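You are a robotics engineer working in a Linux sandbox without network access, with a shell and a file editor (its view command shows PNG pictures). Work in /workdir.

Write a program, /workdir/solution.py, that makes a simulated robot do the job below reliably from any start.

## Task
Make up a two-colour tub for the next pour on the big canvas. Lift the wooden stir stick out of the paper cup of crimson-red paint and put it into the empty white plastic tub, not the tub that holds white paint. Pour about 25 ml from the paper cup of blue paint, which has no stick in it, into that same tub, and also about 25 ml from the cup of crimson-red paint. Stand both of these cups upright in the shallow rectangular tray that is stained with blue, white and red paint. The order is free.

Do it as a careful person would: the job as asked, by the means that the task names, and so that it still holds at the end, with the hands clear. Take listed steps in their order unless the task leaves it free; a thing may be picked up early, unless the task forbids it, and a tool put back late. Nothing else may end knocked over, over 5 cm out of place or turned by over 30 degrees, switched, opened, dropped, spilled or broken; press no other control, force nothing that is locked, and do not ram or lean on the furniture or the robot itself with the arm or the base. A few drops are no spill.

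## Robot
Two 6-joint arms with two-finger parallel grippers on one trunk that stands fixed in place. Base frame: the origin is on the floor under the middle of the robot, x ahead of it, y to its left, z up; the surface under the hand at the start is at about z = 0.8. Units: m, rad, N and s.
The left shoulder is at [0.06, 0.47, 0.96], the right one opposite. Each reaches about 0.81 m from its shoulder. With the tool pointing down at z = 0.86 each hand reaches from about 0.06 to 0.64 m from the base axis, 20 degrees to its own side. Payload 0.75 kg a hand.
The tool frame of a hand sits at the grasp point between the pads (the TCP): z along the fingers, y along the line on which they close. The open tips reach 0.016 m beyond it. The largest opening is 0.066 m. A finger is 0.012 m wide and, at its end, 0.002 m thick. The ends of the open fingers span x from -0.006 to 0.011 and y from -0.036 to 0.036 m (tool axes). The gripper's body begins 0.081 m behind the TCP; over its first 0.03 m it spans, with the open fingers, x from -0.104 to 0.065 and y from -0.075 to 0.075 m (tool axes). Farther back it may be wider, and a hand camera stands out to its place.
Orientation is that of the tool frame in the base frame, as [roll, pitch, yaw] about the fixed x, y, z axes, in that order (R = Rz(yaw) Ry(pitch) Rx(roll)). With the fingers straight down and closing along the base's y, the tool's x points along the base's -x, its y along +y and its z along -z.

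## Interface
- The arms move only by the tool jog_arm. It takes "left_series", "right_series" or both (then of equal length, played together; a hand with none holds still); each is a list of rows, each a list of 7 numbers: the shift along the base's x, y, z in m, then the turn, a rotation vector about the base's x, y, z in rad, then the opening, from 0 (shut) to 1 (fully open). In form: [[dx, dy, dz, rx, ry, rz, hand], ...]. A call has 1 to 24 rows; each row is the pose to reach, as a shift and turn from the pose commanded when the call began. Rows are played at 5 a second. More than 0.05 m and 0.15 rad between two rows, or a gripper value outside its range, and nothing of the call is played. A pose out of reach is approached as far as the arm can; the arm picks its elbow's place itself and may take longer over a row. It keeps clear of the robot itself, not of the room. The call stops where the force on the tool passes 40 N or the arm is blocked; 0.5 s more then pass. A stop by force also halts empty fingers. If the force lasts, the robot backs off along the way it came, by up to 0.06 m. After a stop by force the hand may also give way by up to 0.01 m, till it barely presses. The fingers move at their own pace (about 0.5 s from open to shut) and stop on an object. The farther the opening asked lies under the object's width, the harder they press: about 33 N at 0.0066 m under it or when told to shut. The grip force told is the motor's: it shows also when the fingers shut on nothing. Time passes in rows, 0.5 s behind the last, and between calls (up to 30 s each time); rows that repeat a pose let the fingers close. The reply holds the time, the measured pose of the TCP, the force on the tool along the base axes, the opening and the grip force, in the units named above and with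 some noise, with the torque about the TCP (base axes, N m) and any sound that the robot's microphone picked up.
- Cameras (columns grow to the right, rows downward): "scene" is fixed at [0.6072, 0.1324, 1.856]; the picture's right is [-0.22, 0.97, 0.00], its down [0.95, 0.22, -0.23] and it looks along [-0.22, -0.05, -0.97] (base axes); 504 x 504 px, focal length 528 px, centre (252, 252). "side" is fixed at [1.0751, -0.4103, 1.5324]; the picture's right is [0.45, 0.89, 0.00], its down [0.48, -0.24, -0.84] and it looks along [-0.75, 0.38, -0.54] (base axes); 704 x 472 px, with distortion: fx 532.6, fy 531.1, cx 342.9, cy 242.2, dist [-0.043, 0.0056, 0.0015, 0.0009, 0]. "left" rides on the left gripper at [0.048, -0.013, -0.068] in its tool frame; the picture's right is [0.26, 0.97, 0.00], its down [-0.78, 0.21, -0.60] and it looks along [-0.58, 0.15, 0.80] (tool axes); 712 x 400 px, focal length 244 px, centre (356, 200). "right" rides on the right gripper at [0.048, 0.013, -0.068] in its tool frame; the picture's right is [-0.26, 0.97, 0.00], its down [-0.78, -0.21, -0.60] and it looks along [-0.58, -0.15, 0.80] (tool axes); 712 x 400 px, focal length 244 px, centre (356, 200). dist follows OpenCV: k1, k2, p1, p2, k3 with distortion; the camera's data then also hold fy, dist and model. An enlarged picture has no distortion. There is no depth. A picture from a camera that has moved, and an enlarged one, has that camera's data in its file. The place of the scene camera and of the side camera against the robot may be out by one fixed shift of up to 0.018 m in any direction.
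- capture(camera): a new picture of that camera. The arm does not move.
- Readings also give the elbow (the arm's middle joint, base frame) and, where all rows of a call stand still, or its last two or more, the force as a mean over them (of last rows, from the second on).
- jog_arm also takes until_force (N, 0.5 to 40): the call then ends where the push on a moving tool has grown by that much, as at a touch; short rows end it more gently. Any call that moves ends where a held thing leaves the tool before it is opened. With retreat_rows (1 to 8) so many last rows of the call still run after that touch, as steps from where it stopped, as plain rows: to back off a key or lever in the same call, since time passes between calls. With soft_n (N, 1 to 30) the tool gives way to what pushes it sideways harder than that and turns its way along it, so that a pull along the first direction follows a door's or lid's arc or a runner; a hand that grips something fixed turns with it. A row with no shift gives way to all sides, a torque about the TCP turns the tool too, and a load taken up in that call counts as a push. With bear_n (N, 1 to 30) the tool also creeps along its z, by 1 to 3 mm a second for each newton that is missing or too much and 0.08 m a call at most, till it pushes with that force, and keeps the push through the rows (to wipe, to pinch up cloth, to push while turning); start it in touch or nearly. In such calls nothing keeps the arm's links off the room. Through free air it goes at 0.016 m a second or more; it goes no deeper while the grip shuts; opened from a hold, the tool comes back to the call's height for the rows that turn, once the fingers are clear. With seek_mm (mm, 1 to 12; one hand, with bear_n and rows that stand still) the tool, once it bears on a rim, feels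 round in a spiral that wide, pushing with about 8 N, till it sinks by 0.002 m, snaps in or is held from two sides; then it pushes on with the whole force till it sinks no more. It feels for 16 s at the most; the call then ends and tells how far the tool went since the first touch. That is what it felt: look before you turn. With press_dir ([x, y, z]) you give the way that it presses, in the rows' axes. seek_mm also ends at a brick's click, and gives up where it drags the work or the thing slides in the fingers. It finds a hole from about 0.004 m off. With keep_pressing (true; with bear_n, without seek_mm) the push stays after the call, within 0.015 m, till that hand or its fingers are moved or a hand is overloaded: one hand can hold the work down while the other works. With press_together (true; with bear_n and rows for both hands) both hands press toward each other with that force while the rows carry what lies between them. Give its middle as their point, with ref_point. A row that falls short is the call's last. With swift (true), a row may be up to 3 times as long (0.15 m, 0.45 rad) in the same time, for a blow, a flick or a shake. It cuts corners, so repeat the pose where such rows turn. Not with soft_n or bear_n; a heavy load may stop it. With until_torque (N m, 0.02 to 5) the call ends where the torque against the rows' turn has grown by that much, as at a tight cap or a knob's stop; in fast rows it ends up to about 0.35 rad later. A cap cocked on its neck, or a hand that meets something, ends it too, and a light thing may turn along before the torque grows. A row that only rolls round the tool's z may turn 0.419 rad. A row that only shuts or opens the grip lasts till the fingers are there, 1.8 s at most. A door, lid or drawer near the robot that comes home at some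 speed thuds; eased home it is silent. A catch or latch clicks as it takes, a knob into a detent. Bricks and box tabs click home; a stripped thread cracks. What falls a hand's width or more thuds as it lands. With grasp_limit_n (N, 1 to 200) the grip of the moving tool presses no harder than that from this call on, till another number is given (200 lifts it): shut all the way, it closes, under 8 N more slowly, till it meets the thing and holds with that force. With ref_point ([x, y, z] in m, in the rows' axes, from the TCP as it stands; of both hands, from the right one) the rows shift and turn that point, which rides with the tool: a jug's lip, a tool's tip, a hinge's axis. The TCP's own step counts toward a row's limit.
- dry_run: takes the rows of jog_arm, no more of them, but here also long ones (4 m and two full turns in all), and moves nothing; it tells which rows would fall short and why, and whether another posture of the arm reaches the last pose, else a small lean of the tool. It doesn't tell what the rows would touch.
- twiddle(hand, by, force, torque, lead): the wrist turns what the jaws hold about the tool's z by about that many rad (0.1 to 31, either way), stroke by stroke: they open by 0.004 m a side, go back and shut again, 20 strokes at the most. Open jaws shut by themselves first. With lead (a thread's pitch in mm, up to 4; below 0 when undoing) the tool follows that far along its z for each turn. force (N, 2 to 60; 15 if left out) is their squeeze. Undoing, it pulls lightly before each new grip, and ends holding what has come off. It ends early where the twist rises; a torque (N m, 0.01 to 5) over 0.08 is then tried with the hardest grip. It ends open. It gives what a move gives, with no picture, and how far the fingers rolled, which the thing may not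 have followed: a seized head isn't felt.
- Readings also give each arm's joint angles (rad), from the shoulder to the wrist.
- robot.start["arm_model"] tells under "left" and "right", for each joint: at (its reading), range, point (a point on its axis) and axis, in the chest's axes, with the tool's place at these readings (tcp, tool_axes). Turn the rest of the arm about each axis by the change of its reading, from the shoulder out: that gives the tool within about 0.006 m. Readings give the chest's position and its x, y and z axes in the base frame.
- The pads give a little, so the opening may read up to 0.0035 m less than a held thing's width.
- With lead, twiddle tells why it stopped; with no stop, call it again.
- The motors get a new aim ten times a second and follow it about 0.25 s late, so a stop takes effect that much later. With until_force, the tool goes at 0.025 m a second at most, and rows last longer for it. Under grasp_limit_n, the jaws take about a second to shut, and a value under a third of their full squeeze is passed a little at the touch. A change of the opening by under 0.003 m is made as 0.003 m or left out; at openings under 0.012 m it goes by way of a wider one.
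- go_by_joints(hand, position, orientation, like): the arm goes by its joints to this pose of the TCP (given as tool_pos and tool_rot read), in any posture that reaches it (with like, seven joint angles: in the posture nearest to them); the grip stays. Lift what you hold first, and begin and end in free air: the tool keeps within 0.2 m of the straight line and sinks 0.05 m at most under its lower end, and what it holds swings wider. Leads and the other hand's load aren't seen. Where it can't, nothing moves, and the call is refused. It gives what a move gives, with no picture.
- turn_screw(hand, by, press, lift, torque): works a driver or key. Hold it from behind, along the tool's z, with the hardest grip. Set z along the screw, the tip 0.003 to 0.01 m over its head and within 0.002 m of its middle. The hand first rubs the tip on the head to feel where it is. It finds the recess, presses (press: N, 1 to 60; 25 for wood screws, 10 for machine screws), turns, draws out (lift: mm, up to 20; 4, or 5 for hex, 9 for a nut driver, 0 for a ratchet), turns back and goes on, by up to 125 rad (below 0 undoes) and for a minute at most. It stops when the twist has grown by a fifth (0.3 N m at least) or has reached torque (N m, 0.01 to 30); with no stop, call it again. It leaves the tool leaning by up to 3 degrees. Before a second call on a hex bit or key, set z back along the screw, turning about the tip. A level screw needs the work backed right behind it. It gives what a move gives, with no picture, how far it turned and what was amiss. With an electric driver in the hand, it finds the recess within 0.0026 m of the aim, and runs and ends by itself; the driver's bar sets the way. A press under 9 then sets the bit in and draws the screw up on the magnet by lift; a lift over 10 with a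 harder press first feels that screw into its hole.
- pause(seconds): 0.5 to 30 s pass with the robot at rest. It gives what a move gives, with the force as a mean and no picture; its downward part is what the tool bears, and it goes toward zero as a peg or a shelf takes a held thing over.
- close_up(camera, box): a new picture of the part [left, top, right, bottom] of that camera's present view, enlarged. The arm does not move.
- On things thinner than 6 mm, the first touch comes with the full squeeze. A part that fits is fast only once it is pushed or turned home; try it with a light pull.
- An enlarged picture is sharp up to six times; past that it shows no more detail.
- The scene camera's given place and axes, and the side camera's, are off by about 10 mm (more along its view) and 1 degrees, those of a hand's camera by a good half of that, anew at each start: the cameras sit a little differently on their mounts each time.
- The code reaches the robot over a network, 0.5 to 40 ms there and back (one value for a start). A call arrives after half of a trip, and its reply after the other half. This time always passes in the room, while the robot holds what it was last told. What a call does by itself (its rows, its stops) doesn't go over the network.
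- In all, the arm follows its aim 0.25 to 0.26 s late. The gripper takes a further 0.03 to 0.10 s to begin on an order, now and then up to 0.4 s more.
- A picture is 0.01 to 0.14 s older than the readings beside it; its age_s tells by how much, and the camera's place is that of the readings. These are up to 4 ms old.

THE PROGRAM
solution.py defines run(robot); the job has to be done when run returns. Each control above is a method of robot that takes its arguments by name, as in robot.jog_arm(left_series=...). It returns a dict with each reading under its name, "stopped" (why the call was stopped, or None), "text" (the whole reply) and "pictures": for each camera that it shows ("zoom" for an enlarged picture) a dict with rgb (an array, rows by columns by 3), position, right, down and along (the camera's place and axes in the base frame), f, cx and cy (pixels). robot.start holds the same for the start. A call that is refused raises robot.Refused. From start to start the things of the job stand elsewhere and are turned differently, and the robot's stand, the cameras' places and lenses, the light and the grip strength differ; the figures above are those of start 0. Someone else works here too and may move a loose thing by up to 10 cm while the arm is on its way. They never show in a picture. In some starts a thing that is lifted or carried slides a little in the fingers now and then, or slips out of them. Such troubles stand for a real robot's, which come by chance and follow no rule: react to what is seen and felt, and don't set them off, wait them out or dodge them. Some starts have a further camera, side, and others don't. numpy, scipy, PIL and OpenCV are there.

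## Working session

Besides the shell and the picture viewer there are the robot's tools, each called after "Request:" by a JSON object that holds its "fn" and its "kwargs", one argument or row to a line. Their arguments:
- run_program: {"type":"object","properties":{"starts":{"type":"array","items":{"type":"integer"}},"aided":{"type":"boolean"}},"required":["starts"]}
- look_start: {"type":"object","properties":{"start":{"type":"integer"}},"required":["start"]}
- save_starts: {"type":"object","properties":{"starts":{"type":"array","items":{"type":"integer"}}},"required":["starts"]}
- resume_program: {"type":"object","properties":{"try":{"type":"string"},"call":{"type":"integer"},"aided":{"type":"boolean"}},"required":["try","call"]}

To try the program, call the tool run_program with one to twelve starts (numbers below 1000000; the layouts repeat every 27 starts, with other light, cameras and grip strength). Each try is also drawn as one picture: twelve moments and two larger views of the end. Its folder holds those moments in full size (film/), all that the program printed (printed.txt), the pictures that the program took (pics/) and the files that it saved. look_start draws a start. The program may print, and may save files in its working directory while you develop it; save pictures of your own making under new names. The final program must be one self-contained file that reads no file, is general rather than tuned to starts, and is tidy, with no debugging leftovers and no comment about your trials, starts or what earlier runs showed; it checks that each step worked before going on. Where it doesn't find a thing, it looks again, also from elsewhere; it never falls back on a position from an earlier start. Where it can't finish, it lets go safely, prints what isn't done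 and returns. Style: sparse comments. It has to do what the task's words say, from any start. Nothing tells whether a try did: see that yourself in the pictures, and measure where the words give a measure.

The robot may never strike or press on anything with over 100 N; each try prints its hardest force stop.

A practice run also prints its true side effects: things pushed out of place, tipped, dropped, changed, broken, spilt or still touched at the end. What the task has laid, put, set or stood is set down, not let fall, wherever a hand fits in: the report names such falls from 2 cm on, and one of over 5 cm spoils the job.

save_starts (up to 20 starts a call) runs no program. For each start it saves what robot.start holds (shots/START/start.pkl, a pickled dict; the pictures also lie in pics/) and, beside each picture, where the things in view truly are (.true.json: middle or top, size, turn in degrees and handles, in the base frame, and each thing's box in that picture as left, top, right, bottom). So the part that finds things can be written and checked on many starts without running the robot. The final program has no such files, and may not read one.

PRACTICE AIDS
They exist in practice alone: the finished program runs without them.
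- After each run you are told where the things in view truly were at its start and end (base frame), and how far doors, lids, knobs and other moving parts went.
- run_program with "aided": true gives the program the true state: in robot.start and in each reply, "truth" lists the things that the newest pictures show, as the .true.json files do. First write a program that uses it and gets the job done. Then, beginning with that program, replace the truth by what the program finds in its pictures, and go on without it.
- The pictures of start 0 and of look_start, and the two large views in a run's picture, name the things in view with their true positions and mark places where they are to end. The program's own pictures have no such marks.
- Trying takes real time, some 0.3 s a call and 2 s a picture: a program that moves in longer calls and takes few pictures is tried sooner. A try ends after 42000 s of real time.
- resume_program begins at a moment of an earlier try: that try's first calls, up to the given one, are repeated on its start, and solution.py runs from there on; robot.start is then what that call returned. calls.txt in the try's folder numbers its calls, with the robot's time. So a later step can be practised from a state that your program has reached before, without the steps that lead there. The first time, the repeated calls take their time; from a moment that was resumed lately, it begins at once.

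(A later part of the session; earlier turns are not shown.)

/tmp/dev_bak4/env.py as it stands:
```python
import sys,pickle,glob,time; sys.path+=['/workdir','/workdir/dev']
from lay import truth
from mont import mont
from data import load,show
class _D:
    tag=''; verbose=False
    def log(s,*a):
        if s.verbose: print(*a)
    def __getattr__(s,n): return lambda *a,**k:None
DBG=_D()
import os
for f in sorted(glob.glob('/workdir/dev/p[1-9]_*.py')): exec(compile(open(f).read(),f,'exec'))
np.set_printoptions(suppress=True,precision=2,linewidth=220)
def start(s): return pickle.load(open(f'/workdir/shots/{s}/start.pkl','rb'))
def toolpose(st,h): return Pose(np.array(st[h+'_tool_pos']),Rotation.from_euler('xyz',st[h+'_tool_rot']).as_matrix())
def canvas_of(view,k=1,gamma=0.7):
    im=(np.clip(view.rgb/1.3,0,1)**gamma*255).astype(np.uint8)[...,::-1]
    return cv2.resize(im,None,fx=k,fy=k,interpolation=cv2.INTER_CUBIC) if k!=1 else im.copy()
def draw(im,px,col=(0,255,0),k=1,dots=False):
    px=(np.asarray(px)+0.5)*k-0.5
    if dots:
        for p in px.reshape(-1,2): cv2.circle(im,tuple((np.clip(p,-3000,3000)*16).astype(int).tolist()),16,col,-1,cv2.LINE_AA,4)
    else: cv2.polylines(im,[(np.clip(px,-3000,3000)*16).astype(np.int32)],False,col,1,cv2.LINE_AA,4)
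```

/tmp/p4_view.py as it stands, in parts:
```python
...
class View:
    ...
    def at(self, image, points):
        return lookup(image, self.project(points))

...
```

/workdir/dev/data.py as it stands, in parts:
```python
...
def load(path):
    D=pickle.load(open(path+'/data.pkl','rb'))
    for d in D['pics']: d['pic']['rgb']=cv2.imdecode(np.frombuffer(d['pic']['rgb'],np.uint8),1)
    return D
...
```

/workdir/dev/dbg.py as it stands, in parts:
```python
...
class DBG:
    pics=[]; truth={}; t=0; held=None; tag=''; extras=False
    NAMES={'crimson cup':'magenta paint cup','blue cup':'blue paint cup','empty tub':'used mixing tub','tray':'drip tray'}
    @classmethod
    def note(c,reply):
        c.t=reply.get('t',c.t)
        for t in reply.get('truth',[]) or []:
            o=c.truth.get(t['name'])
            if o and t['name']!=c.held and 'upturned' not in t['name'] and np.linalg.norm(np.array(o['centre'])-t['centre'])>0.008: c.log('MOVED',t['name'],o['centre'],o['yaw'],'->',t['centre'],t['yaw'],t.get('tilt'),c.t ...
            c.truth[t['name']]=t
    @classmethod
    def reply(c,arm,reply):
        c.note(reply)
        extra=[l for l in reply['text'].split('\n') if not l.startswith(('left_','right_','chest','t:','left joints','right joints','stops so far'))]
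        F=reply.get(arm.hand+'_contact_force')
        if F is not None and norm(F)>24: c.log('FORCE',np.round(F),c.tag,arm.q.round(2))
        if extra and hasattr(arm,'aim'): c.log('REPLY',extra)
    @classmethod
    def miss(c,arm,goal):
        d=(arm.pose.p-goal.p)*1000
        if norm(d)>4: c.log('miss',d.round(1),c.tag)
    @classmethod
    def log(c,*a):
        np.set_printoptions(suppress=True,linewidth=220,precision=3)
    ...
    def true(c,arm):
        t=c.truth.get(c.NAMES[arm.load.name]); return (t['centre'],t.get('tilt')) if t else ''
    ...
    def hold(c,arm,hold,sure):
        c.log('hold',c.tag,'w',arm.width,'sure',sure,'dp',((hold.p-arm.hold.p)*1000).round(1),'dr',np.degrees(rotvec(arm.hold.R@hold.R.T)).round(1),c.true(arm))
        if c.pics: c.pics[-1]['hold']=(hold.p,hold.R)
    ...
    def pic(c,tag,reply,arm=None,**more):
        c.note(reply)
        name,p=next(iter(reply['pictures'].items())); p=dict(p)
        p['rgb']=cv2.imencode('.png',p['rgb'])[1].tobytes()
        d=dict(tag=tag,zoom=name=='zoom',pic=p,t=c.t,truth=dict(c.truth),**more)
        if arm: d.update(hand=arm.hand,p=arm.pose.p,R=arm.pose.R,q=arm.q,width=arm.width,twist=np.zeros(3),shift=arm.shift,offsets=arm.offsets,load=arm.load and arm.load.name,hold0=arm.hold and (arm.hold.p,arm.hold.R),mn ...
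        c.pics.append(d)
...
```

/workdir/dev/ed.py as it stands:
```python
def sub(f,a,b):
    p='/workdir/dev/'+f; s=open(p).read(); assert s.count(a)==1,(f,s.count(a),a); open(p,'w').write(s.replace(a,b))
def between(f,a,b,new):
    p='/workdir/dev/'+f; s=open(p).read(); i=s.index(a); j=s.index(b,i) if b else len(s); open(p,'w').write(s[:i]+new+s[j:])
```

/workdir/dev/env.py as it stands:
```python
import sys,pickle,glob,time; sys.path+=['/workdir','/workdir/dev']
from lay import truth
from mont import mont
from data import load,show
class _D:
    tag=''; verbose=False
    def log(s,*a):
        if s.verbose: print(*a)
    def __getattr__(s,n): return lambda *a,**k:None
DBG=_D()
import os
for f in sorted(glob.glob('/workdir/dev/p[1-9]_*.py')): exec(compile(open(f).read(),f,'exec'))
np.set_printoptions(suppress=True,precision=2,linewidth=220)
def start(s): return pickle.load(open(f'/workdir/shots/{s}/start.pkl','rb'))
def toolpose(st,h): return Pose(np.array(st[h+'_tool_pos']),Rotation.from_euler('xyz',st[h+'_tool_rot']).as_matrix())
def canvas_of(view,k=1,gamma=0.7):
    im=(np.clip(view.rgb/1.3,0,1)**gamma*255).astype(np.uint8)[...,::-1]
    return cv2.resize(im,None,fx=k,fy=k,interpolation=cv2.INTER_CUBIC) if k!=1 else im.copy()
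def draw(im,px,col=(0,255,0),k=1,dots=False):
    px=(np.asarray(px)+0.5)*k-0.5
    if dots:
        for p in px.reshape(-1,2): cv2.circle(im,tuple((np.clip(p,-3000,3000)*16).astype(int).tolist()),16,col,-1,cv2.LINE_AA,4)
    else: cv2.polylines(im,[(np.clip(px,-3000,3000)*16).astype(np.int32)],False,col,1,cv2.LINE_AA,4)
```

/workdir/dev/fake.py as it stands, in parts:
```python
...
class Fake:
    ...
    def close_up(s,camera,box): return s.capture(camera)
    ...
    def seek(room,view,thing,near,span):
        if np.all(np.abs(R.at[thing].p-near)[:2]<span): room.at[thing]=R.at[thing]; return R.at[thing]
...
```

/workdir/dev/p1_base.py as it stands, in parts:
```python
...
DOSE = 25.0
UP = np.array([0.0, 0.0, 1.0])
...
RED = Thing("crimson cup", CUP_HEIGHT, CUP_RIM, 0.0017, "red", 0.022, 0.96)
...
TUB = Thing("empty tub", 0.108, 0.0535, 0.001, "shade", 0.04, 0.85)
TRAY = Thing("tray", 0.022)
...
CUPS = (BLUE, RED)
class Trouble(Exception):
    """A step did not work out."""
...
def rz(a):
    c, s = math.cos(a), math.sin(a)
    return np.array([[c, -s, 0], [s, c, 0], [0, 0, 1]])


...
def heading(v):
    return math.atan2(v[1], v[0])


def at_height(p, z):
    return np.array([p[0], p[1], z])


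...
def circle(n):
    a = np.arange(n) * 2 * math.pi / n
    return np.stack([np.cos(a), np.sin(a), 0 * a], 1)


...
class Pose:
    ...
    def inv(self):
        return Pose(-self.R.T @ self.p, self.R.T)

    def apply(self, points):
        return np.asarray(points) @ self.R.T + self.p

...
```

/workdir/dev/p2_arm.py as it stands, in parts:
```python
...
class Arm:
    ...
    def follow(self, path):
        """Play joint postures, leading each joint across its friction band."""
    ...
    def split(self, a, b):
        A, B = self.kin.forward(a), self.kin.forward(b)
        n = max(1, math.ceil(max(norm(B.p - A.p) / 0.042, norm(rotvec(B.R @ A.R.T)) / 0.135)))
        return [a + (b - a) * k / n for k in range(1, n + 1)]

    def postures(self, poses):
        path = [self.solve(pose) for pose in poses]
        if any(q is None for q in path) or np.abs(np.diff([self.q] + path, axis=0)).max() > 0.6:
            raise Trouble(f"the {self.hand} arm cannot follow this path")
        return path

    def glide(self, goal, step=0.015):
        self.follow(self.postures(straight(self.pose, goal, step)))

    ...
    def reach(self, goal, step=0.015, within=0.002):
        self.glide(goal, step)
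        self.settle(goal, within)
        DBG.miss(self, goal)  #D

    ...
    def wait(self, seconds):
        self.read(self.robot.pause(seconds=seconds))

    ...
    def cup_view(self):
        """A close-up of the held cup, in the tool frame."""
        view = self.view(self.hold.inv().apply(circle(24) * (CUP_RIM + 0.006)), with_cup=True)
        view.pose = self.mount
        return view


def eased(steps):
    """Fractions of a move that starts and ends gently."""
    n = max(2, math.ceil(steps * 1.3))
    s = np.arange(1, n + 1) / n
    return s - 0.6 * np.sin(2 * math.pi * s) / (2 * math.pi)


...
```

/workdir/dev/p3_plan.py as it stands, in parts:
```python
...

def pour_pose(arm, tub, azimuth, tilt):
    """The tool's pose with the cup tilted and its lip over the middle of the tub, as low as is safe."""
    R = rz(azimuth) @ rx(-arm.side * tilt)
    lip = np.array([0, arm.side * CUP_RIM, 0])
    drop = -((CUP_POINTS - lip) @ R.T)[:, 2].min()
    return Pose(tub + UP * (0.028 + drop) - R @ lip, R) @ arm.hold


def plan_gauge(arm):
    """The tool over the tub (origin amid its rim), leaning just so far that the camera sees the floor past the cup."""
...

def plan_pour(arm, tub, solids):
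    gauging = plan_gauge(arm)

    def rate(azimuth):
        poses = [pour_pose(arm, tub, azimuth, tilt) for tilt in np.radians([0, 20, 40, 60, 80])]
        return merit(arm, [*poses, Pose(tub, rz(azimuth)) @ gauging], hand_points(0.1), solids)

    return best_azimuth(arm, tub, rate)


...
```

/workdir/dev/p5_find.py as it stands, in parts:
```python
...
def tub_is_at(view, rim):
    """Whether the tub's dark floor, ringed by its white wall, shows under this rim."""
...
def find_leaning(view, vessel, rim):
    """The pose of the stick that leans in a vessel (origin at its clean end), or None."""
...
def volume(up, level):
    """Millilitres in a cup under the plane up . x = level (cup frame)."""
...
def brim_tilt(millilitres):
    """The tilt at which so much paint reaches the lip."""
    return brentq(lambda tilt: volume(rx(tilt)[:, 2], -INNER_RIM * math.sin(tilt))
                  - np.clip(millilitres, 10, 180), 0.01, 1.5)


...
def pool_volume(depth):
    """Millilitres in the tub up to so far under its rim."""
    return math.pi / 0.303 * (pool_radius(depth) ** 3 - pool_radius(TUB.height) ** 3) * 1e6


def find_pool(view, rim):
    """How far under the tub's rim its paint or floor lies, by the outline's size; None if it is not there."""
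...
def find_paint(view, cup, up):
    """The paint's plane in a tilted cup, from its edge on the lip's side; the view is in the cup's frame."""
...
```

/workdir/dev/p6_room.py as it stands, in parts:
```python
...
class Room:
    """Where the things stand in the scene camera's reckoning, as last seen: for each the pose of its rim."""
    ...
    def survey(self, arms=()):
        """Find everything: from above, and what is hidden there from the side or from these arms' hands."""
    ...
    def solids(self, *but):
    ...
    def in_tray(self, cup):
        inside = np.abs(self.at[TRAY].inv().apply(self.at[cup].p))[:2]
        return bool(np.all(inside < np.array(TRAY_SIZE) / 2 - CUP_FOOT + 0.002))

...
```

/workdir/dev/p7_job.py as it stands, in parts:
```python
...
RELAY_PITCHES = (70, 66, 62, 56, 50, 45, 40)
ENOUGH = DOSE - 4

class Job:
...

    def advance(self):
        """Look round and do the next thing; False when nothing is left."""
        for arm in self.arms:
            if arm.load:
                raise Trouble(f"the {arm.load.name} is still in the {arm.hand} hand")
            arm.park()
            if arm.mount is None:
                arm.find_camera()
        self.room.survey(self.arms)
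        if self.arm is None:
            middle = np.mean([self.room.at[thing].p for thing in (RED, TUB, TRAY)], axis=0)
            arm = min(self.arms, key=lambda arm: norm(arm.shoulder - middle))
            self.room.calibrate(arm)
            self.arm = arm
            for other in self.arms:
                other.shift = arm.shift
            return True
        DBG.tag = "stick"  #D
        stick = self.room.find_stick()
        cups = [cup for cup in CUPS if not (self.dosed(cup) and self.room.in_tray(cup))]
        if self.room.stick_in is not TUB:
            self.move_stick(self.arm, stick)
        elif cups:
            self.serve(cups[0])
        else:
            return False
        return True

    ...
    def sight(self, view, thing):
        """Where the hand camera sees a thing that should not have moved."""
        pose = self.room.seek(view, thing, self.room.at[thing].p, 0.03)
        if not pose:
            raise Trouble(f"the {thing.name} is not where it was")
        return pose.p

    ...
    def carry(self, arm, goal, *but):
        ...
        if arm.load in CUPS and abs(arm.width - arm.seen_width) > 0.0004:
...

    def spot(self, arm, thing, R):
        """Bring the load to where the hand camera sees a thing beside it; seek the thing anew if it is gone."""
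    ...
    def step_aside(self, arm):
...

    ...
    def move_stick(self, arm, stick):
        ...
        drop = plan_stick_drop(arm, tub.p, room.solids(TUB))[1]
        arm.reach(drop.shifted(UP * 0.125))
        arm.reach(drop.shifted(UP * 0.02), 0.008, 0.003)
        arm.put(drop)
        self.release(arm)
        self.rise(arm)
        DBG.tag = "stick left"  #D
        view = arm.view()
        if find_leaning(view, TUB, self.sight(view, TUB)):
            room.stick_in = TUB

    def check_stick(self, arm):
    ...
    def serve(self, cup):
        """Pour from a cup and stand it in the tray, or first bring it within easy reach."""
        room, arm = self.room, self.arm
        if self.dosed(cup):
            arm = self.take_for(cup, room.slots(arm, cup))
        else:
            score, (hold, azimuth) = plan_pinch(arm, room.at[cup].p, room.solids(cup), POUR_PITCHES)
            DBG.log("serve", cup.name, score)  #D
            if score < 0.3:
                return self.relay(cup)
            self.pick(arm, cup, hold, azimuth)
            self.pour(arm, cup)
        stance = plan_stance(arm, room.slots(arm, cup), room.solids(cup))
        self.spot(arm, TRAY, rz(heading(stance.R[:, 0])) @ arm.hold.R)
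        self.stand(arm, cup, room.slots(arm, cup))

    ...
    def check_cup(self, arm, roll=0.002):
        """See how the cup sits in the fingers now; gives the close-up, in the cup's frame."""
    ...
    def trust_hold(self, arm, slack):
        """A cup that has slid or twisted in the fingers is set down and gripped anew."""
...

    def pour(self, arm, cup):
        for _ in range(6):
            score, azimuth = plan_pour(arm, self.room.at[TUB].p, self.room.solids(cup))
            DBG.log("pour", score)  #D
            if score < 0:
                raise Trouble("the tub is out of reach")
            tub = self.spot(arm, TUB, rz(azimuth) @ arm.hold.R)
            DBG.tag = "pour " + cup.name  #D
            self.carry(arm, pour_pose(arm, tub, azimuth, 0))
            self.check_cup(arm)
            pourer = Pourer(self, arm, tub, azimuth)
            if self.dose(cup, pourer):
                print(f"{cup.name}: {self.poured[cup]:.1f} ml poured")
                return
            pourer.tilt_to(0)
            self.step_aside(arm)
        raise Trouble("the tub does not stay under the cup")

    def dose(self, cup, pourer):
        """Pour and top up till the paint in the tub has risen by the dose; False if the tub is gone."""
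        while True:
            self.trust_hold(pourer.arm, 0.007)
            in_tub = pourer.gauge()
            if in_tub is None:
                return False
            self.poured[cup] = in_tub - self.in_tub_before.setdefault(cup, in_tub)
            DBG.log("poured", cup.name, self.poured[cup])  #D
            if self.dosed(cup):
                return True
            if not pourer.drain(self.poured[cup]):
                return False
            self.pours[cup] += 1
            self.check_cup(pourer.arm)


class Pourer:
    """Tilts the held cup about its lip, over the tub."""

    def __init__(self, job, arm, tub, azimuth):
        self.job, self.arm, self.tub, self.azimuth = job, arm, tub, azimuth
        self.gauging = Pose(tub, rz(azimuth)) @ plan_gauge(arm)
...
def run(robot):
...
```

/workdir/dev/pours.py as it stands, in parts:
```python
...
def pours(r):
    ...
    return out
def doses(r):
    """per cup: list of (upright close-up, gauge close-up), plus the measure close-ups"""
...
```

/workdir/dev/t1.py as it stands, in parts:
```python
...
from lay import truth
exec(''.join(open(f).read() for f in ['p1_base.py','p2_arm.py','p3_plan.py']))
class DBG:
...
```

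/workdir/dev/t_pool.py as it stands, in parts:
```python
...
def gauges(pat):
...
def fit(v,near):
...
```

```bash
cd /workdir; cat dev/t_pool.py | head -40; cat > dev/a.py <<'E'
import sys; sys.path.insert(0,'dev')
from t_pool import *
import re
last=None
for r,d,v in gauges('runs/027_* runs/028_*'):
    tub=[l for l in open(r+'/log.txt') if ' find empty tub ' in l and 'True' in l and float(l.split()[0])<=d['t']][-1]
    near=at_height([float(x) for x in re.findall(r'-?\d+\.?\d*',tub.split('[')[1])[:2]],.908)
    m,s=fit(v,near); V=pool_volume(.908-m[2])
    if r!=(last or [0])[0]: print('\n'+r[5:],end='')
    if (r,d['load'])!=last: print(' ||',end='')
    print(' %.1f'%V,end=''); last=(r,d['load'])
E
OMP_NUM_THREADS=1 python dev/a.py; echo; cat dev/p6_room.py | sed -n 1,170p
```

```text
import sys; sys.path.insert(0,'dev')
from ds import *
import env
def gauges(pat):
    for r,d,v in hand_pics(pat,lambda t:t=='gauge'):
        class A: load=BLUE; hold=Pose(*d['hold0'])
        P=v.pose; v.pose=d['mount']; v=Arm.beside_cup(A,v); v.pose=P
        c=v.onto(np.array(v.clear.shape[::-1])/2,.8)
        yield r,d,v
def fit(v,near):
    got=[]; DBG.log=lambda *a:got.append(a); find_pool(v,near); return near+got[-1][1]/1000,got[-1][2]
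def near_of(v):
    dark=(v.smooth(3)[...,1]<.5)*v.clear; n,l,st,c=cv2.connectedComponentsWithStats(cv2.morphologyEx(dark.astype(np.uint8),cv2.MORPH_CLOSE,np.ones((3,3))))
    return at_height(v.onto(np.array(v.clear.shape[::-1])/2,.80),.908)
if __name__=='__main__':
    import re
    ims=[]
    for r,d,v in gauges(sys.argv[1]):
        if d['t']>float(sys.argv[2]): continue
        tub=[l for l in open(r+'/log.txt') if ' find empty tub ' in l and 'True' in l and float(l.split()[0])<=d['t']][-1]
        near=at_height([float(x) for x in re.findall(r'-?\d+\.?\d*',tub.split('[')[1])[:2]],.908)
        m,s=fit(v,near); dep=.908-m[2]
        turns=circle(180)[::-1]; rs=np.linspace(-.004,.004,161)
        px=v.project(m+turns*(pool_radius(dep)+rs)[:,None,None])
        im=(np.clip(lookup(v.rgb,px)/1.2,0,1)**.6*255*(.4+.6*lookup(v.clear,px))[...,None]).astype(np.uint8)[...,::-1]
        im=cv2.resize(np.ascontiguousarray(im),(540,161)); im[80,::6]=(0,255,0)
        cv2.putText(im,'%s t%.0f %.1f s%.2f'%(r[-3:],d['t'],dep*1000,s),(5,155),0,.6,(0,0,255),2); ims.append(im)
    mont(ims,'m1.png',2,1)

027_start20 || 42.0 64.7 66.8 || 68.9 93.7
027_start23 || 35.3 55.6 63.2 || 63.4 75.5 86.7
027_start24 || 48.0 67.4 75.1 || 73.0 93.5 93.2 95.8
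028_start111 || 43.1 60.9 69.1 || 69.1 89.6 90.6 96.0
028_start113 || 39.4 60.3 60.1 64.6 || 63.4 84.2 86.3
028_start127 || 42.3 61.5 67.3 || 65.5 85.8 91.0
028_start149 || 50.0 74.0 73.0 79.5 || 79.2 99.1 99.5 100.9 100.9 109.8
028_start160 || 42.0 61.0 76.2 || 76.6 95.0 104.4

# ---------------------------------------------------------------- the table

STANDING = (TUB, RED, BLUE, TRAY)
WORK_AREA = np.array([0.53, 0.05, TABLE]), (0.28, 0.42)
CLUTTER = Solid(np.zeros(3), TABLE + 0.022, 2.0)


def looking_down(arm, place):
    return tool_frame(bearing(arm, place) - arm.side * 0.6, 1.1, math.pi)


class Room:
    """Where the things stand in the scene camera's reckoning, as last seen: for each the pose of its rim."""

    def __init__(self, robot):
        self.robot = robot
        self.at = {}
        self.stick_in = RED
        self.overview = self.canvas = None

    def view(self, camera="scene", around=None):
        if around is None:
            reply = self.robot.capture(camera=camera)
        else:
            box = View(self.robot.start["pictures"][camera]).box(around)
            reply = self.robot.close_up(camera=camera, box=box)
        DBG.pic(DBG.tag + " " + camera, reply)  #D
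        return View(next(iter(reply["pictures"].values())))

    def close_up(self, thing, size):
        return self.view(around=self.at[thing].p + lattice((-size, size), (-size, size), (-0.05, 0.05)))

    def rim(self, thing, margin=0.0):
        if thing is TRAY:
            return self.at[thing].apply(rectangle(np.add(TRAY_SIZE, 2 * margin), 8).reshape(-1, 3))
        return self.at[thing].apply(circle(24) * (thing.radius + margin))

    def find(self, view, thing, near, span):
        if thing is TRAY:
            view = view.without(*(np.vstack([self.rim(other, 0.006), self.rim(other, -0.005) - UP * other.height])
                                  for other in self.at if other is not TRAY))
        pose = find(view, thing, at_height(near, TABLE + thing.height), span)
        if pose and thing in CUPS and TUB in self.at:
            tub = self.at[TUB].p
            if norm(view.onto(view.project(pose.p), tub[2]) - tub) < TUB.radius - 0.02:
                return None
        return pose

    def seek(self, view, thing, near, span):
        """Look for a thing, and note its place if it shows."""
        pose = self.find(view, thing, near, span)
        if pose:
            self.at[thing] = Pose(view.onto(view.project(pose.p), TABLE + thing.height), pose.R)
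        return pose

    def find_stick(self):
        """The pose of the stick, if it leans in the crimson cup or in the tub."""
        for vessel in sorted((RED, TUB), key=lambda vessel: vessel is not self.stick_in):
            view = self.close_up(vessel, 0.085)
            stick = self.seek(view, vessel, self.at[vessel].p, 0.015) and find_leaning(view, vessel, self.at[vessel].p)
            if stick:
                self.stick_in = vessel
                return stick
        return None

    def survey(self, arms=()):
        """Find everything: from above, and what is hidden there from the side or from these arms' hands."""
        self.overview = self.view()
        missing = [thing for thing in STANDING if thing not in (arm.load for arm in arms)
                   and not self.seek(self.overview, thing, *WORK_AREA)]
        if missing and "side" in self.robot.start["pictures"]:
            view = self.view("side")
            missing = [thing for thing in missing if not self.seek(view, thing, *WORK_AREA)]
        for arm in arms if missing and not any(arm.load for arm in arms) else ():
            places = [self.at[thing].p for thing in missing if thing in self.at]
            for place in places + list(lattice((0.38, 0.52, 0.66), arm.side * np.array([0.26, 0.08]), [TABLE + 0.06])):
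                pose = plan_look(arm, looking_down(arm, place), place + circle(12) * 0.06, [CLUTTER], (0,), 0.04)[1]
                if missing and pose:
                    arm.go(pose)
                    view = arm.view()
                    missing = [thing for thing in missing if not self.seek(view, thing, place, 0.14)]
            arm.park()
        if missing:
            raise Trouble("cannot find the " + " or the ".join(thing.name for thing in missing))
        if self.canvas is None:
            self.canvas = find_canvas(self.overview, [pose.p for pose in self.at.values()])
        DBG.survey(self)  #D

    def calibrate(self, arm):
        """Match what the hand sees with what the scene camera sees: the joints' offsets, that camera's shift."""
        seen = []
        for count, turn in enumerate((0.3, 0.7, 1.1, 0.1, 0.5, 0.9)):
            if count >= 3 and len(seen) >= 6:
                break
            arm.go(plan_overlook(arm, turn, [self.rim(thing, 0.03) for thing in STANDING]))
            view = arm.view()
            view.doubt = 0.12
            for thing, known in self.at.items():
                span = 0.03 + 0.16 * norm(known.p - view.pose.p)
                found = shown(view, self.rim(thing), self.solids(thing)) > 0.8 and self.find(view, thing, known.p, span)
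                if found:
                    seen.append((arm.q, arm.pose.inv().apply(found.p), known.p))
        if len(seen) < 2:
            raise Trouble("the hand camera does not show what the scene camera shows")
        freedom = [0.025, 0.008, 0.01, 0.04, 0.035, 0.05, 0.025, 0.025]

        def misfit(x):
            gaps = []
            for q, local, known in seen:
                gap = local - arm.kin.forward(q + x[:6]).inv().apply(known - [*x[6:], 0])
                ray = unit(local - arm.mount.p)
                gap = (gap - 0.6 * ray * (gap @ ray)) / 0.005
                gaps.append(gap / (1 + gap @ gap / 4) ** 0.25)
            return np.concatenate([*gaps, x / freedom])

        x = least_squares(misfit, np.zeros(8), x_scale=0.01).x
        DBG.log("calibrated", np.degrees(x[:6]).round(1), x[6:], (misfit(x)[:-8].reshape(-1, 3) * 5).round().astype(int).tolist())  #D
        arm.offsets, arm.shift = x[:6], np.array([*x[6:], 0])

    def solids(self, *but):
        solids = [self.canvas]
        for thing in (RED, BLUE, TUB):
            if thing in but:
                continue
            radius, height = thing.radius, thing.height
            if thing is self.stick_in:
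                radius = STICK_LENGTH * math.cos(thing.lean) - thing.floor
                height = STICK_LENGTH * math.sin(thing.lean) + 0.005
            solids.append(Solid(self.at[thing].p, TABLE + height, radius))
        return solids

    def in_tray(self, cup):
        inside = np.abs(self.at[TRAY].inv().apply(self.at[cup].p))[:2]
        return bool(np.all(inside < np.array(TRAY_SIZE) / 2 - CUP_FOOT + 0.002))

    def slots(self, arm, cup):
        """(worth, place) for a cup in the tray, the roomiest first; the first cup takes the end far from the arm."""
        tray, other = self.at[TRAY], BLUE if cup is RED else RED
        places = lattice(np.linspace(-0.06, 0.06, 21), np.linspace(-0.02, 0.02, 5), [0])
        places[:, 2] = TRAY_FLOOR + CUP_HEIGHT - TRAY.height - 0.001
        neighbour = tray.inv().apply(self.at[other].p) if self.in_tray(other) else np.sign(places) * [-0.052, 0, 0]
        walls = np.array(TRAY_SIZE) / 2 - 0.004 - CUP_FOOT - np.abs(places[:, :2])
        gap = np.linalg.norm((places - neighbour)[:, :2], axis=1) - 2 * CUP_RIM
        spare = np.minimum(walls.min(1), gap)
        far = places[:, 0] * tray.inv().apply(arm.shoulder)[0] < 0
        worth = 0.4 + spare + 0.1 * walls[:, 1] + 0.012 * far
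        return [(worth[i], tray.apply(places[i])) for i in np.argsort(-worth) if spare[i] > 0.003]

    def vacant(self, cup):
        """Places for the rim's middle where the cup would have bare table all round."""
        rgb = self.overview.smooth(0.8)
        relief = cv2.morphologyEx(np.log(rgb.mean(2) + 0.05), cv2.MORPH_GRADIENT, np.ones((3, 3), np.uint8))
        bare = ((rgb.max(2) < 1.25 * rgb.min(2)) & (rgb.min(2) > 0.4) & (relief < 0.2)).astype(np.float32)
        cv2.fillConvexPoly(bare, self.overview.outline(self.at[cup].p + CUP_POINTS * [1.25, 1.25, 1]), 1)
        places = lattice(np.arange(0.3, 0.7, 0.015), np.arange(-0.3, 0.45, 0.015), [TABLE])
        foot = np.vstack([circle(int(r * 1200) + 1) * r for r in np.arange(0, 0.045, 0.005)])
        free = self.overview.at(bare, places[:, None] + foot).mean(1) > 0.985
        for solid in self.solids(cup):
            free &= solid.distance(places) > CUP_RIM + 0.025
        free &= (np.abs(self.at[TRAY].inv().apply(places)[:, :2]) > np.array(TRAY_SIZE) / 2 + 0.045).any(1)
        return places[free] + UP * CUP_HEIGHT
```

```bash
cd /workdir; grep -h " pool " runs/034_*/log.txt | awk 'NR%2==1' | cut -c1-70; grep -h "leaning empty tub" runs/028_start1{11,13,27}/log.txt | cut -c1-90 | head -20; cat dev/ed.py dev/exp_head.py dev/tail.py; grep -n "poured\|pours\|Pourer\|dosed\|find_pool\|find_paint\|running" dev/fake.py
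```

```text
 264.0 pool [   0.964    0.854 -101.203] 0.62
 251.8 pool [  -1.355    1.25  -102.102] 0.646
 134.2 pool [  -0.719    1.448 -101.097] 0.609
 136.3 pool [   0.763    1.096 -100.446] 0.567
 144.6 pool [   2.808    2.457 -100.6  ] 0.553
 131.4 pool [  -0.728    1.188 -102.074] 0.603
 215.7 pool [   1.877    0.426 -101.084] 0.614
 132.8 pool [   1.083    1.784 -101.46 ] 0.544
 134.1 pool [   0.938    3.204 -102.295] 0.624
 275.9 pool [   0.257    0.703 -100.463] 0.639
 337.9 pool [   0.882    1.833 -101.821] 0.602
 248.2 pool [   1.693    0.645 -100.023] 0.655
 102.1 leaning empty tub [0.345 0.107 0.923] 121.0 0.9
 107.7 leaning empty tub [0.35  0.106 0.917] 120.0 0.99
 159.6 leaning empty tub [0.351 0.105 0.918] 120.0 0.99
 349.2 leaning empty tub [0.352 0.104 0.918] 119.0 0.99
 580.0 leaning empty tub [0.351 0.105 0.917] 120.0 0.99
  97.3 leaning empty tub [0.306 0.127 0.922] 124.0 1.0
 102.7 leaning empty tub [0.304 0.125 0.917] 124.0 1.0
 138.6 leaning empty tub [0.305 0.125 0.917] 124.0 1.0
 190.9 leaning empty tub [0.305 0.125 0.917] 124.0 1.0
 241.0 leaning empty tub [0.304 0.125 0.916] 125.0 1.0
 289.4 leaning empty tub [0.305 0.126 0.917] 123.0 0.99
 527.3 leaning empty tub [0.306 0.125 0.918] 124.0 1.0
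 575.2 leaning empty tub [0.306 0.125 0.918] 124.0 1.0
 752.8 leaning empty tub [0.307 0.125 0.917] 122.0 0.99
 101.8 leaning empty tub [0.342 0.153 0.922] 120.0 0.96
 107.0 leaning empty tub [0.34  0.15  0.917] 120.0 1.0
 145.6 leaning empty tub [0.34  0.15  0.917] 121.0 1.0
 191.4 leaning empty tub [0.34  0.149 0.917] 121.0 1.0
 383.7 leaning empty tub [0.339 0.149 0.917] 123.0 0.99
 434.2 leaning empty tub [0.339 0.149 0.917] 124.0 0.99
def sub(f,a,b):
    p='/workdir/dev/'+f; s=open(p).read(); assert s.count(a)==1,(f,s.count(a),a); open(p,'w').write(s.replace(a,b))
def between(f,a,b,new):
    p='/workdir/dev/'+f; s=open(p).read(); i=s.index(a); j=s.index(b,i) if b else len(s); open(p,'w').write(s[:i]+new+s[j:])

class Proxy:
    def __init__(s,robot,old): s.r=robot; s.start={**old,**{k:v for k,v in robot.start.items() if k!='pictures'}}
    def __getattr__(s,n): return getattr(s.r,n)
def resumed(robot,run):
    D=pickle.load(open('/workdir/runs/'+run+'/data.pkl','rb')); R=Proxy(robot,D['start']); R.start.update({k:v for k,v in robot.pause(seconds=.5).items() if k!='pictures'})
    job=Job(R); d=[d for d in D['pics'] if d.get('hand')=='left'][-1]; arm=job.arm=job.arms[0]
    arm.mount=Pose(*d['mnt']); arm.twist=d['twist']; job.room.stick_in=TUB; job.room.survey()
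    job.room.shift[:2]=np.mean([np.array(DBG.truth[DBG.NAMES[t.name]]['centre'][:2])-job.room.at[t].p[:2] for t in STANDING],0); job.room.survey()
    return job,arm
def state(arm,cup):
    t=[t for t in arm.robot.capture(camera='left')['truth'] if t['name']==DBG.NAMES[cup.name]][0]
    return '%d:%.1f/%d/%d'%(round((t['centre'][2]-.839)*1000),arm.width*1000,round((arm.pose.p[2]-t['centre'][2])*1000),t['tilt'])

_run=run
def run(robot):
    try: _run(robot)
    finally: DBG.save(robot)
75:    G['find_paint']=paint; Pourer.running=lambda s:False; G['find_pool']=lambda v,r:0.101-0.0022*sum(job.pours.values())
85:    G['Job']=lambda r:job; G['print']=lambda *a:log.append(str(a[0])) if 'poured' not in str(a[0]) else None
```

```bash
cd /workdir; cat dev/fake.py
```

```text
# kinematic dry run of the job with perfect perception
from env import *
import env
class Fake:
    class Refused(Exception): pass
    def __init__(s,k):
        s.start=start(k); s.T=truth(k); s.kin={h:Kinematics(s.start,h) for h in('left','right')}
        s.q={h:np.array(s.start[h+'_joint angles'])[JOINTS] for h in s.kin}; s.w={h:.066 for h in s.kin}; s.t=0
        c=lambda n,z:Pose(at_height(s.T[n]['centre'],z),rz(np.radians(s.T[n]['yaw'])) if 'tray' in n else np.eye(3))
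        s.at={RED:c('magenta paint cup',.878),BLUE:c('blue paint cup',.878),TUB:c('used mixing tub',.908),TRAY:c('drip tray',.822)}
        s.stick=RED; s.yaw=np.radians(148); s.gap=s.other=(1,'')
    def reply(s):
        r=dict(stopped=None,text='',t=s.t)
        for h,q in s.q.items():
            P=s.kin[h].forward(q); r[h+'_joint angles']=np.insert(q,2,0); r[h+'_gripper_width']=s.w[h]
            r[h+'_tool_pos']=P.p; r[h+'_tool_rot']=Rotation.from_matrix(P.R).as_euler('xyz')
        return r
    def pause(s,seconds): s.t+=seconds; return s.reply()
    def capture(s,camera): return dict(pictures={camera:s.start['pictures'][camera]})
    def close_up(s,camera,box): return s.capture(camera)
def fake_run(k,seed=0,move=False,change=None):
    R=Fake(k); G=env.__dict__; log=[]; rnd=np.random.default_rng(seed*100+k); N=lambda *s:rnd.normal(size=len(s))*s*(seed>0)
    S=np.clip(N(.014,.014,0),-.026,.026)
    if move:
        th=[BLUE,RED,TUB,TRAY][rnd.integers(4)]
        for _ in range(200):
            p=R.at[th].p+rz(rnd.uniform(0,7))[:,0]*rnd.uniform(.04,.1)
            can=Solid(np.array([0.85,R.T['magenta paint cup']['centre'][1]-0.377,0]),2,0,(.2285,.305))
            sol=lambda t,p:Solid(p,2,t.radius,(.095,.0625) if t is TRAY else (0,0),heading(R.at[t].R[:,0]))
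            pts=Pose(p,R.at[th].R).apply(rectangle(TRAY_SIZE,12,1).reshape(-1,3) if th is TRAY else circle(24)*th.radius)
            if pts[:,0].min()>.28 and min(o.distance(pts).min() for o in [can]+[sol(t,R.at[t].p) for t in R.at if t is not th])>.01:
                R.at[th]=Pose(p,R.at[th].R); log.append('moved %s %s'%(th.name,p[:2])); break
    R.at={t:P.shifted(S) for t,P in R.at.items()}
    if change: change(R)
    job=Job(R)
    def send(arm,aims,**o):
        for q in aims:
            P=arm.kin.forward(q+arm.offsets).shifted(arm.shift); R.t+=.2
            pts=laden_points(arm.load,arm.hold) if arm.load else hand_points(arm.opening)
            for n,t in R.T.items():
                if 'size' not in t or 'foot_top_z' not in t or n in('magenta stir stick','used mixing tub','blue paint cup','drip tray','magenta paint cup'): continue
                sol=Solid(np.array(t['centre'])+S,t['foot_top_z'][1],0,(t['size'][0]/2,t['size'][1]/2),np.radians(t['yaw']))
                R.other=min(R.other,(round(float(sol.distance(P.apply(pts)).min()),3),n+'/'+DBG.tag))
            for th,sol in [('canvas',job.room.canvas)]+[(t.name,Solid(R.at[t].p,R.at[t].p[2],t.radius)) for t in (RED,BLUE,TUB)]:
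                if sol is None or (arm.load and th==arm.load.name): continue
                if th!='canvas' and norm(sol.centre-P.p)<(.055 if 'cup' in th else 0) : continue
                if (arm.load is STICK or DBG.tag=='stick over') and th in(RED.name,TUB.name): continue
                dd=sol.distance(P.apply(pts))
                if os.environ.get('V') and dd.min()<0.002: print('  t%.1f'%R.t,arm.hand,arm.load and arm.load.name,th,DBG.tag,'d%.3f'%dd.min(),'pt',pts[dd.argmin()]*1000,'tcp-c',(P.p-sol.centre)*1000,'z',P.R[:,2])
                R.gap=min(R.gap,(round(float(sol.distance(P.apply(pts)).min()),3),th+'/'+DBG.tag))
        R.t+=.5; R.q[arm.hand]=arm.aim=aims[-1]; R.w[arm.hand]=max(.006,arm.opening*.066); arm.read(R.reply())
        if arm.load in CUPS: R.at[arm.load]=Pose(at_height((arm.pose@arm.hold.inv()).p,.878),np.eye(3))
    Arm.send=send; Arm.band=lambda s,q:np.zeros(6)+1e-6
    for a in job.arms: a.play=a.play*0; a.mount=toolpose(R.start,a.hand).inv()@camera_pose(R.start['pictures'][a.hand])
    def seek(room,view,thing,near,span):
        if np.all(np.abs(R.at[thing].p-near)[:2]<span): room.at[thing]=R.at[thing]; return R.at[thing]
    Room.seek=seek; Room.calibrate=lambda s,a:(setattr(a,'offsets',np.radians(N(.6,.15,.15,2,1.2,2))+1e-9),setattr(a,'shift',S+N(.006,.006,0)))
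    def hv(s,around=None,with_cup=False):
        v=s.window(); v.pose=s.pose@s.mount; return v
    Arm.view=hv
    G['find_canvas']=lambda v,b:Solid(np.array([0.85,R.T['magenta paint cup']['centre'][1]-0.377,0])+S+N(.005,.005,0),.908,0,(.2285,.305))
    def leaning(v,ves,rim):
        if DBG.tag=='stick left': R.stick=TUB
        if ves is not R.stick: return None
        A=stick_axes(R.yaw,ves.lean); return Pose(at_height(rim,.805)-rz(R.yaw)[:,0]*ves.floor-A[:,2]*.15,A)
    G['find_leaning']=leaning; G['stick_in_hand']=lambda *a:True; G['tub_is_at']=lambda *a:True
    def held(v,c,h,r):
        first=r>.1; Rr=rot(np.radians(N(3.5,3,0) if first else N(0,1.8,0)))
        return Pose(h.p+(N(.001,.001,.002) if first else N(.0005,.0002,.0008)),Rr@h.R),1
    G['find_held']=held
    vol={RED:[60,60,35],BLUE:[60,60,35]}
    def paint(v,c,up):
        V=vol[c].pop(0) if len(vol[c])>1 else vol[c][0]
        return up,brentq(lambda l:volume(up,l)-V,-.1,.05),1
    G['find_paint']=paint; Pourer.running=lambda s:False; G['find_pool']=lambda v,r:0.101-0.0022*sum(job.pours.values())
    if not hasattr(Room,'_v'): Room._v=Room.view
    cache={}
    def view(room,camera='scene',around=None):
        if 'v' not in cache:
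            v=cache['v']=View(R.start['pictures']['scene']); c=at_height(R.T['magenta paint cup']['centre'],.878)
            p=v.onto(v.project(find_rim(v,RED,c,.07)[0]),.878); v.pose=v.pose.shifted(c-p+S)
        return cache['v']
    Room.view=view
    DBG.log=lambda *a:log.append(' '.join('%.2f'%x if isinstance(x,float) else str(x) for x in a).replace('\n','')) if a[0] in('look','pour','serve','relay','stand','TROUBLE','stick grasp') else None
    G['Job']=lambda r:job; G['print']=lambda *a:log.append(str(a[0])) if 'poured' not in str(a[0]) else None
    t0=time.time()
    try: env.run(R)
    finally: G['Job']=type(job)
    if seed==0: print(k,'t%.0f cpu%.0f'%(R.t,time.time()-t0),R.gap[0],R.other,'|'.join(log).replace('crimson cup','R').replace('blue cup','B')[:420])
    else:
        tr=[l for l in log if l.startswith('TROUBLE')]
        print(k,seed,'t%.0f cpu%.0f'%(R.t,time.time()-t0),log[-1][:8],'relays',sum(l.startswith('relay') for l in log),'gap',R.gap,R.other,log[0] if move else '',len(tr),sorted(set(t[8:] for t in tr)),flush=True)
    return log
if __name__=='__main__':
    for seed in eval(sys.argv[2]) if len(sys.argv)>2 else [0]:
        for k in eval(sys.argv[1]): fake_run(k,seed,len(sys.argv)>3)
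```

```bash
cd /workdir; rm -rf /tmp/dev_bak5; mkdir /tmp/dev_bak5; cp dev/*.py dev/*.sh /tmp/dev_bak5/; cat > dev/a.py <<'E'
import sys; sys.path.insert(0,'dev')
from ed import *
f='p7_job.py'
between(f,'ENOUGH = DOSE - 4','    def advance(self):','''

class Dose:
    """The millilitres that have gone from one cup into the tub, by the tub's rise or the cup's fall."""

    def __init__(self):
        self.in_tub = self.in_cup = None
        self.poured, self.pours = 0.0, 0

    def note_tub(self, millilitres):
        if not self.pours:
            self.in_tub = millilitres
        self.poured = millilitres - self.in_tub

    def note_cup(self, millilitres):
        if not self.pours:
            self.in_cup = millilitres
        self.poured = max(self.poured, self.in_cup - millilitres)

    @property
    def ended(self):
        """Each top-up that fails leaves more paint ready to come at once, so a wider shortfall is let be."""
        return self.poured > DOSE - 4 - self.pours or self.pours >= 5


class Job:
    def __init__(self, robot):
        self.arms = [Arm(robot, "left"), Arm(robot, "right")]
        self.arm = None
        self.room = Room(robot)
        self.failures = (Trouble, robot.Refused, ValueError, cv2.error)
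        self.doses = {cup: Dose() for cup in CUPS}
        self.regrips = dict.fromkeys(CUPS, 0)

    def undone(self):
        placed = [cup for cup in CUPS if {cup, TRAY} <= set(self.room.at) and self.room.in_tray(cup)]
        return (["putting the stick into the tub"] * (self.room.stick_in is not TUB)
                + [f"pouring about {DOSE:.0f} ml from the {cup.name} (it gave {dose.poured:.0f} ml)"
                   for cup, dose in self.doses.items() if abs(dose.poured - DOSE) > 8]
                + [f"standing the {cup.name} in the tray" for cup in CUPS if cup not in placed])

''')
sub(f,'if not (self.dosed(cup) and','if not (self.doses[cup].ended and')
sub(f,'        if self.dosed(cup):\n            arm = self.take_for','        if self.doses[cup].ended:\n            arm = self.take_for')
sub(f,'''        if find_leaning(view, TUB, self.sight(view, TUB)):
            room.stick_in = TUB
''','''        room.see_stick(view, TUB, self.sight(view, TUB))
''')
between(f,'    def pour(self, arm, cup):','def run(robot):','''    def pour(self, arm, cup):
        room = self.room
        for _ in range(6):
            score, azimuth = plan_pour(arm, room.at[TUB].p, room.beside_stick, room.solids(cup))
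            DBG.log("pour", score, room.beside_stick, room.beside_stick @ rz(azimuth or 0))  #D
            if score < 0:
                raise Trouble("the tub is out of reach")
            tub = self.spot(arm, TUB, rz(azimuth) @ arm.hold.R)
            DBG.tag = "pour " + cup.name  #D
            pourer = Pourer(self, arm, tub, azimuth)
            self.carry(arm, pourer.pose(0))
            self.check_cup(arm)
            dosed = self.dose(self.doses[cup], pourer)
            DBG.dosed(pourer)  #D
            pourer.tilt_to(0)
            if dosed:
                print(f"{cup.name}: {self.doses[cup].poured:.1f} ml poured")
                return
            self.step_aside(arm)
        raise Trouble("the tub does not stay under the cup")

    def dose(self, dose, pourer):
        """Pour and top up till the dose is in the tub; False if the tub is gone.

        The pool may be slow to rise, so the cup is asked too once it has been tipped by more than its lip can hold.
        """
        while True:
            self.trust_hold(pourer.arm, 0.007)
            in_tub = pourer.gauge()
            if in_tub is None:
                return False
            dose.note_tub(in_tub)
            DBG.log("poured", pourer.arm.load.name, dose.poured)  #D
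            if not dose.ended and (pourer.steepest is None or pourer.topped_up > 7.5):
                dose.note_cup(pourer.measure())
                DBG.log("by cup", dose.poured)  #D
            if dose.ended:
                return True
            if pourer.steepest is None and not tub_is_at(pourer.arm.view(), pourer.tub):
                return False
            dose.pours += 1
            pourer.drain(DOSE - dose.poured)
            self.check_cup(pourer.arm)


class Pourer:
    """Tilts the held cup about its lip, over the tub."""

    def __init__(self, job, arm, tub, azimuth):
        self.job, self.arm, self.tub, self.azimuth = job, arm, tub, azimuth
        self.gauging = Pose(tub, rz(azimuth)) @ plan_gauge(arm)
        self.tilt = self.topped_up = 0.0
        self.in_cup = self.steepest = None

    def pose(self, tilt):
        return pour_pose(self.arm, self.tub + self.job.room.beside_stick, self.azimuth, tilt)

    def up(self):
        return self.arm.hold.R @ self.arm.pose.R.T @ UP

    def tilt_to(self, tilt, step=0.05):
        tilts = self.tilt + (tilt - self.tilt) * eased(abs(tilt - self.tilt) / step)
        self.arm.follow(self.arm.postures([self.pose(between) for between in tilts]))
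        self.tilt = tilt

    def gauge(self):
        """Millilitres in the tub, always seen from the same pose; None if the tub is gone."""
        arm = self.arm
        arm.reach(self.gauging, 0.01)
        arm.wait(1)
        DBG.tag, tag = "gauge", DBG.tag  #D
        view = arm.view(arm.pose.inv().apply(self.tub + circle(24) * 0.055 - UP * TUB.height))
        DBG.tag = tag  #D
        depth = find_pool(view, self.tub)
        arm.glide(self.pose(0), 0.01)
        return depth and pool_volume(depth)

    def measure(self):
        """Millilitres in the cup, from the paint's edge as it climbs the wall to just short of the lip."""
        tilt = 0.38 if self.steepest is None else self.steepest - 0.3
        for _ in range(3):
            self.tilt_to(tilt)
            self.arm.wait(2)
            view = self.job.check_cup(self.arm)
            up, level, sure = find_paint(view, self.arm.load, self.up())
            self.in_cup = volume(up, level)
            DBG.log("paint", np.degrees([tilt, math.acos(up[2]), heading(up), brim_tilt(self.in_cup)]), self.in_cup, sure)  #D
            if sure < 0.05:
                raise Trouble(f"cannot see the paint in the {self.arm.load.name}")
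            if tilt > brim_tilt(self.in_cup) - 0.26:
                break
            tilt = brim_tilt(self.in_cup) - 0.13
        return self.in_cup

    def drain(self, wanted):
        """Tilt till the cup has to let the wanted millilitres go, then right it.

        Thick paint clings past the brim, and more so where it fell short; a top-up frees some of that as well.
        """
        if self.steepest is None:
            self.steepest = brim_tilt(self.in_cup) + 0.022
        else:
            self.tilt_to(self.steepest - 0.15)
            wanted = 3.5 if 0 < self.topped_up <= 7.5 else 0.75 * wanted
            self.topped_up += wanted
        self.steepest = min(self.steepest + brim_tilt(self.in_cup - wanted) - brim_tilt(self.in_cup), 1.36)
        self.in_cup -= wanted
        self.tilt_to(self.steepest, 0.035)
        for _ in range(3):
            short = self.steepest - math.acos(self.up()[2])
            if short > 0.005:
                self.tilt_to(self.tilt + short)
        DBG.drain(self, self.steepest)  #D
        self.arm.wait(14)
        DBG.drained(self)  #D
        self.tilt_to(self.steepest - 0.35, 0.08)
        self.arm.wait(3)
        self.tilt_to(0)
        self.arm.wait(6)


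''')
f='p6_room.py'
sub(f,"        self.stick_in = RED\n","        self.stick_in, self.beside_stick = RED, np.zeros(3)\n")
between(f,'    def find_stick(self):','    def survey(','''    def see_stick(self, view, vessel, rim):
        """The pose of the stick if it leans in the vessel; notes where a stream would fall clear of it."""
        stick = find_leaning(view, vessel, rim)
        if stick:
            aside = (stick.p - rim) @ stick.R[:, 0]
            self.stick_in, self.beside_stick = vessel, stick.R[:, 0] * (aside - math.copysign(0.02, aside))
        return stick

    def find_stick(self):
        """The pose of the stick, if it leans in the crimson cup or in the tub."""
        for vessel in sorted((RED, TUB), key=lambda vessel: vessel is not self.stick_in):
            view = self.close_up(vessel, 0.085)
            stick = self.seek(view, vessel, self.at[vessel].p, 0.015) and self.see_stick(view, vessel, self.at[vessel].p)
            if stick:
                return stick
        return None

''')
f='p3_plan.py'
sub(f,'def plan_pour(arm, tub, solids):','def plan_pour(arm, tub, aside, solids):')
sub(f,'poses = [pour_pose(arm, tub, azimuth, tilt) for','poses = [pour_pose(arm, tub + aside, azimuth, tilt) for')
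sub(f,'''def pour_pose(arm, tub, azimuth, tilt):
    """The tool's pose with the cup tilted and its lip over the middle of the tub, as low as is safe."""''','''def pour_pose(arm, aim, azimuth, tilt):
    """The tool's pose with the cup tilted and its lip over a point in the tub's mouth, as low as is safe."""''')
sub(f,'return Pose(tub + UP * (0.028 + drop)','return Pose(aim + UP * (0.028 + drop)')
f='dbg.py'
between(f,'    @classmethod\n    def drain(c','    @classmethod\n    def pic(','''    @classmethod
    def drain(c,p,tilt):
        c.log('drain',np.degrees([tilt,math.acos(p.up()[2]),heading(p.up())]),c.true(p.arm))
        if c.extras: t=c.tag; c.tag='early'; p.arm.view(); c.tag=t
    @classmethod
    def drained(c,p):
        if c.extras: t=c.tag; c.tag='drained'; p.arm.cup_view(); c.tag=t
    @classmethod
    def dosed(c,p):
        if c.extras and p.steepest and p.tilt==0:
            try: c.log('after',p.job.doses[p.arm.load].in_cup-p.measure())
            except Trouble as t: c.log('after failed',t)
''')
f='fake.py'
sub(f,"Pourer.running=lambda s:False; G['find_pool']=lambda v,r:0.101-0.0022*sum(job.pours.values())","G['find_pool']=lambda v,r:0.101-0.0022*sum(d.pours for d in job.doses.values())")
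E
python dev/a.py; bash dev/build.sh dev; awk 'length>120 && !/#D$/' dev/p[1-9]_*.py; OMP_NUM_THREADS=1 python dev/fake.py "range(3)" "[21]"
```

```text
1916 solution.py
            stick = self.seek(view, vessel, self.at[vessel].p, 0.015) and self.see_stick(view, vessel, self.at[vessel].p)
0 21 t360 cpu6 Done. relays 0 gap (0.019, 'crimson cup/near') (0.059, 'airbrush/stand')  0 []
1 21 t425 cpu10 Done. relays 3 gap (0.019, 'blue cup/stand') (0.018, 'blue stir stick/shut')  0 []
2 21 t399 cpu7 Done. relays 2 gap (0.019, 'crimson cup/near') (0.137, 'white stir stick/near')  0 []
```

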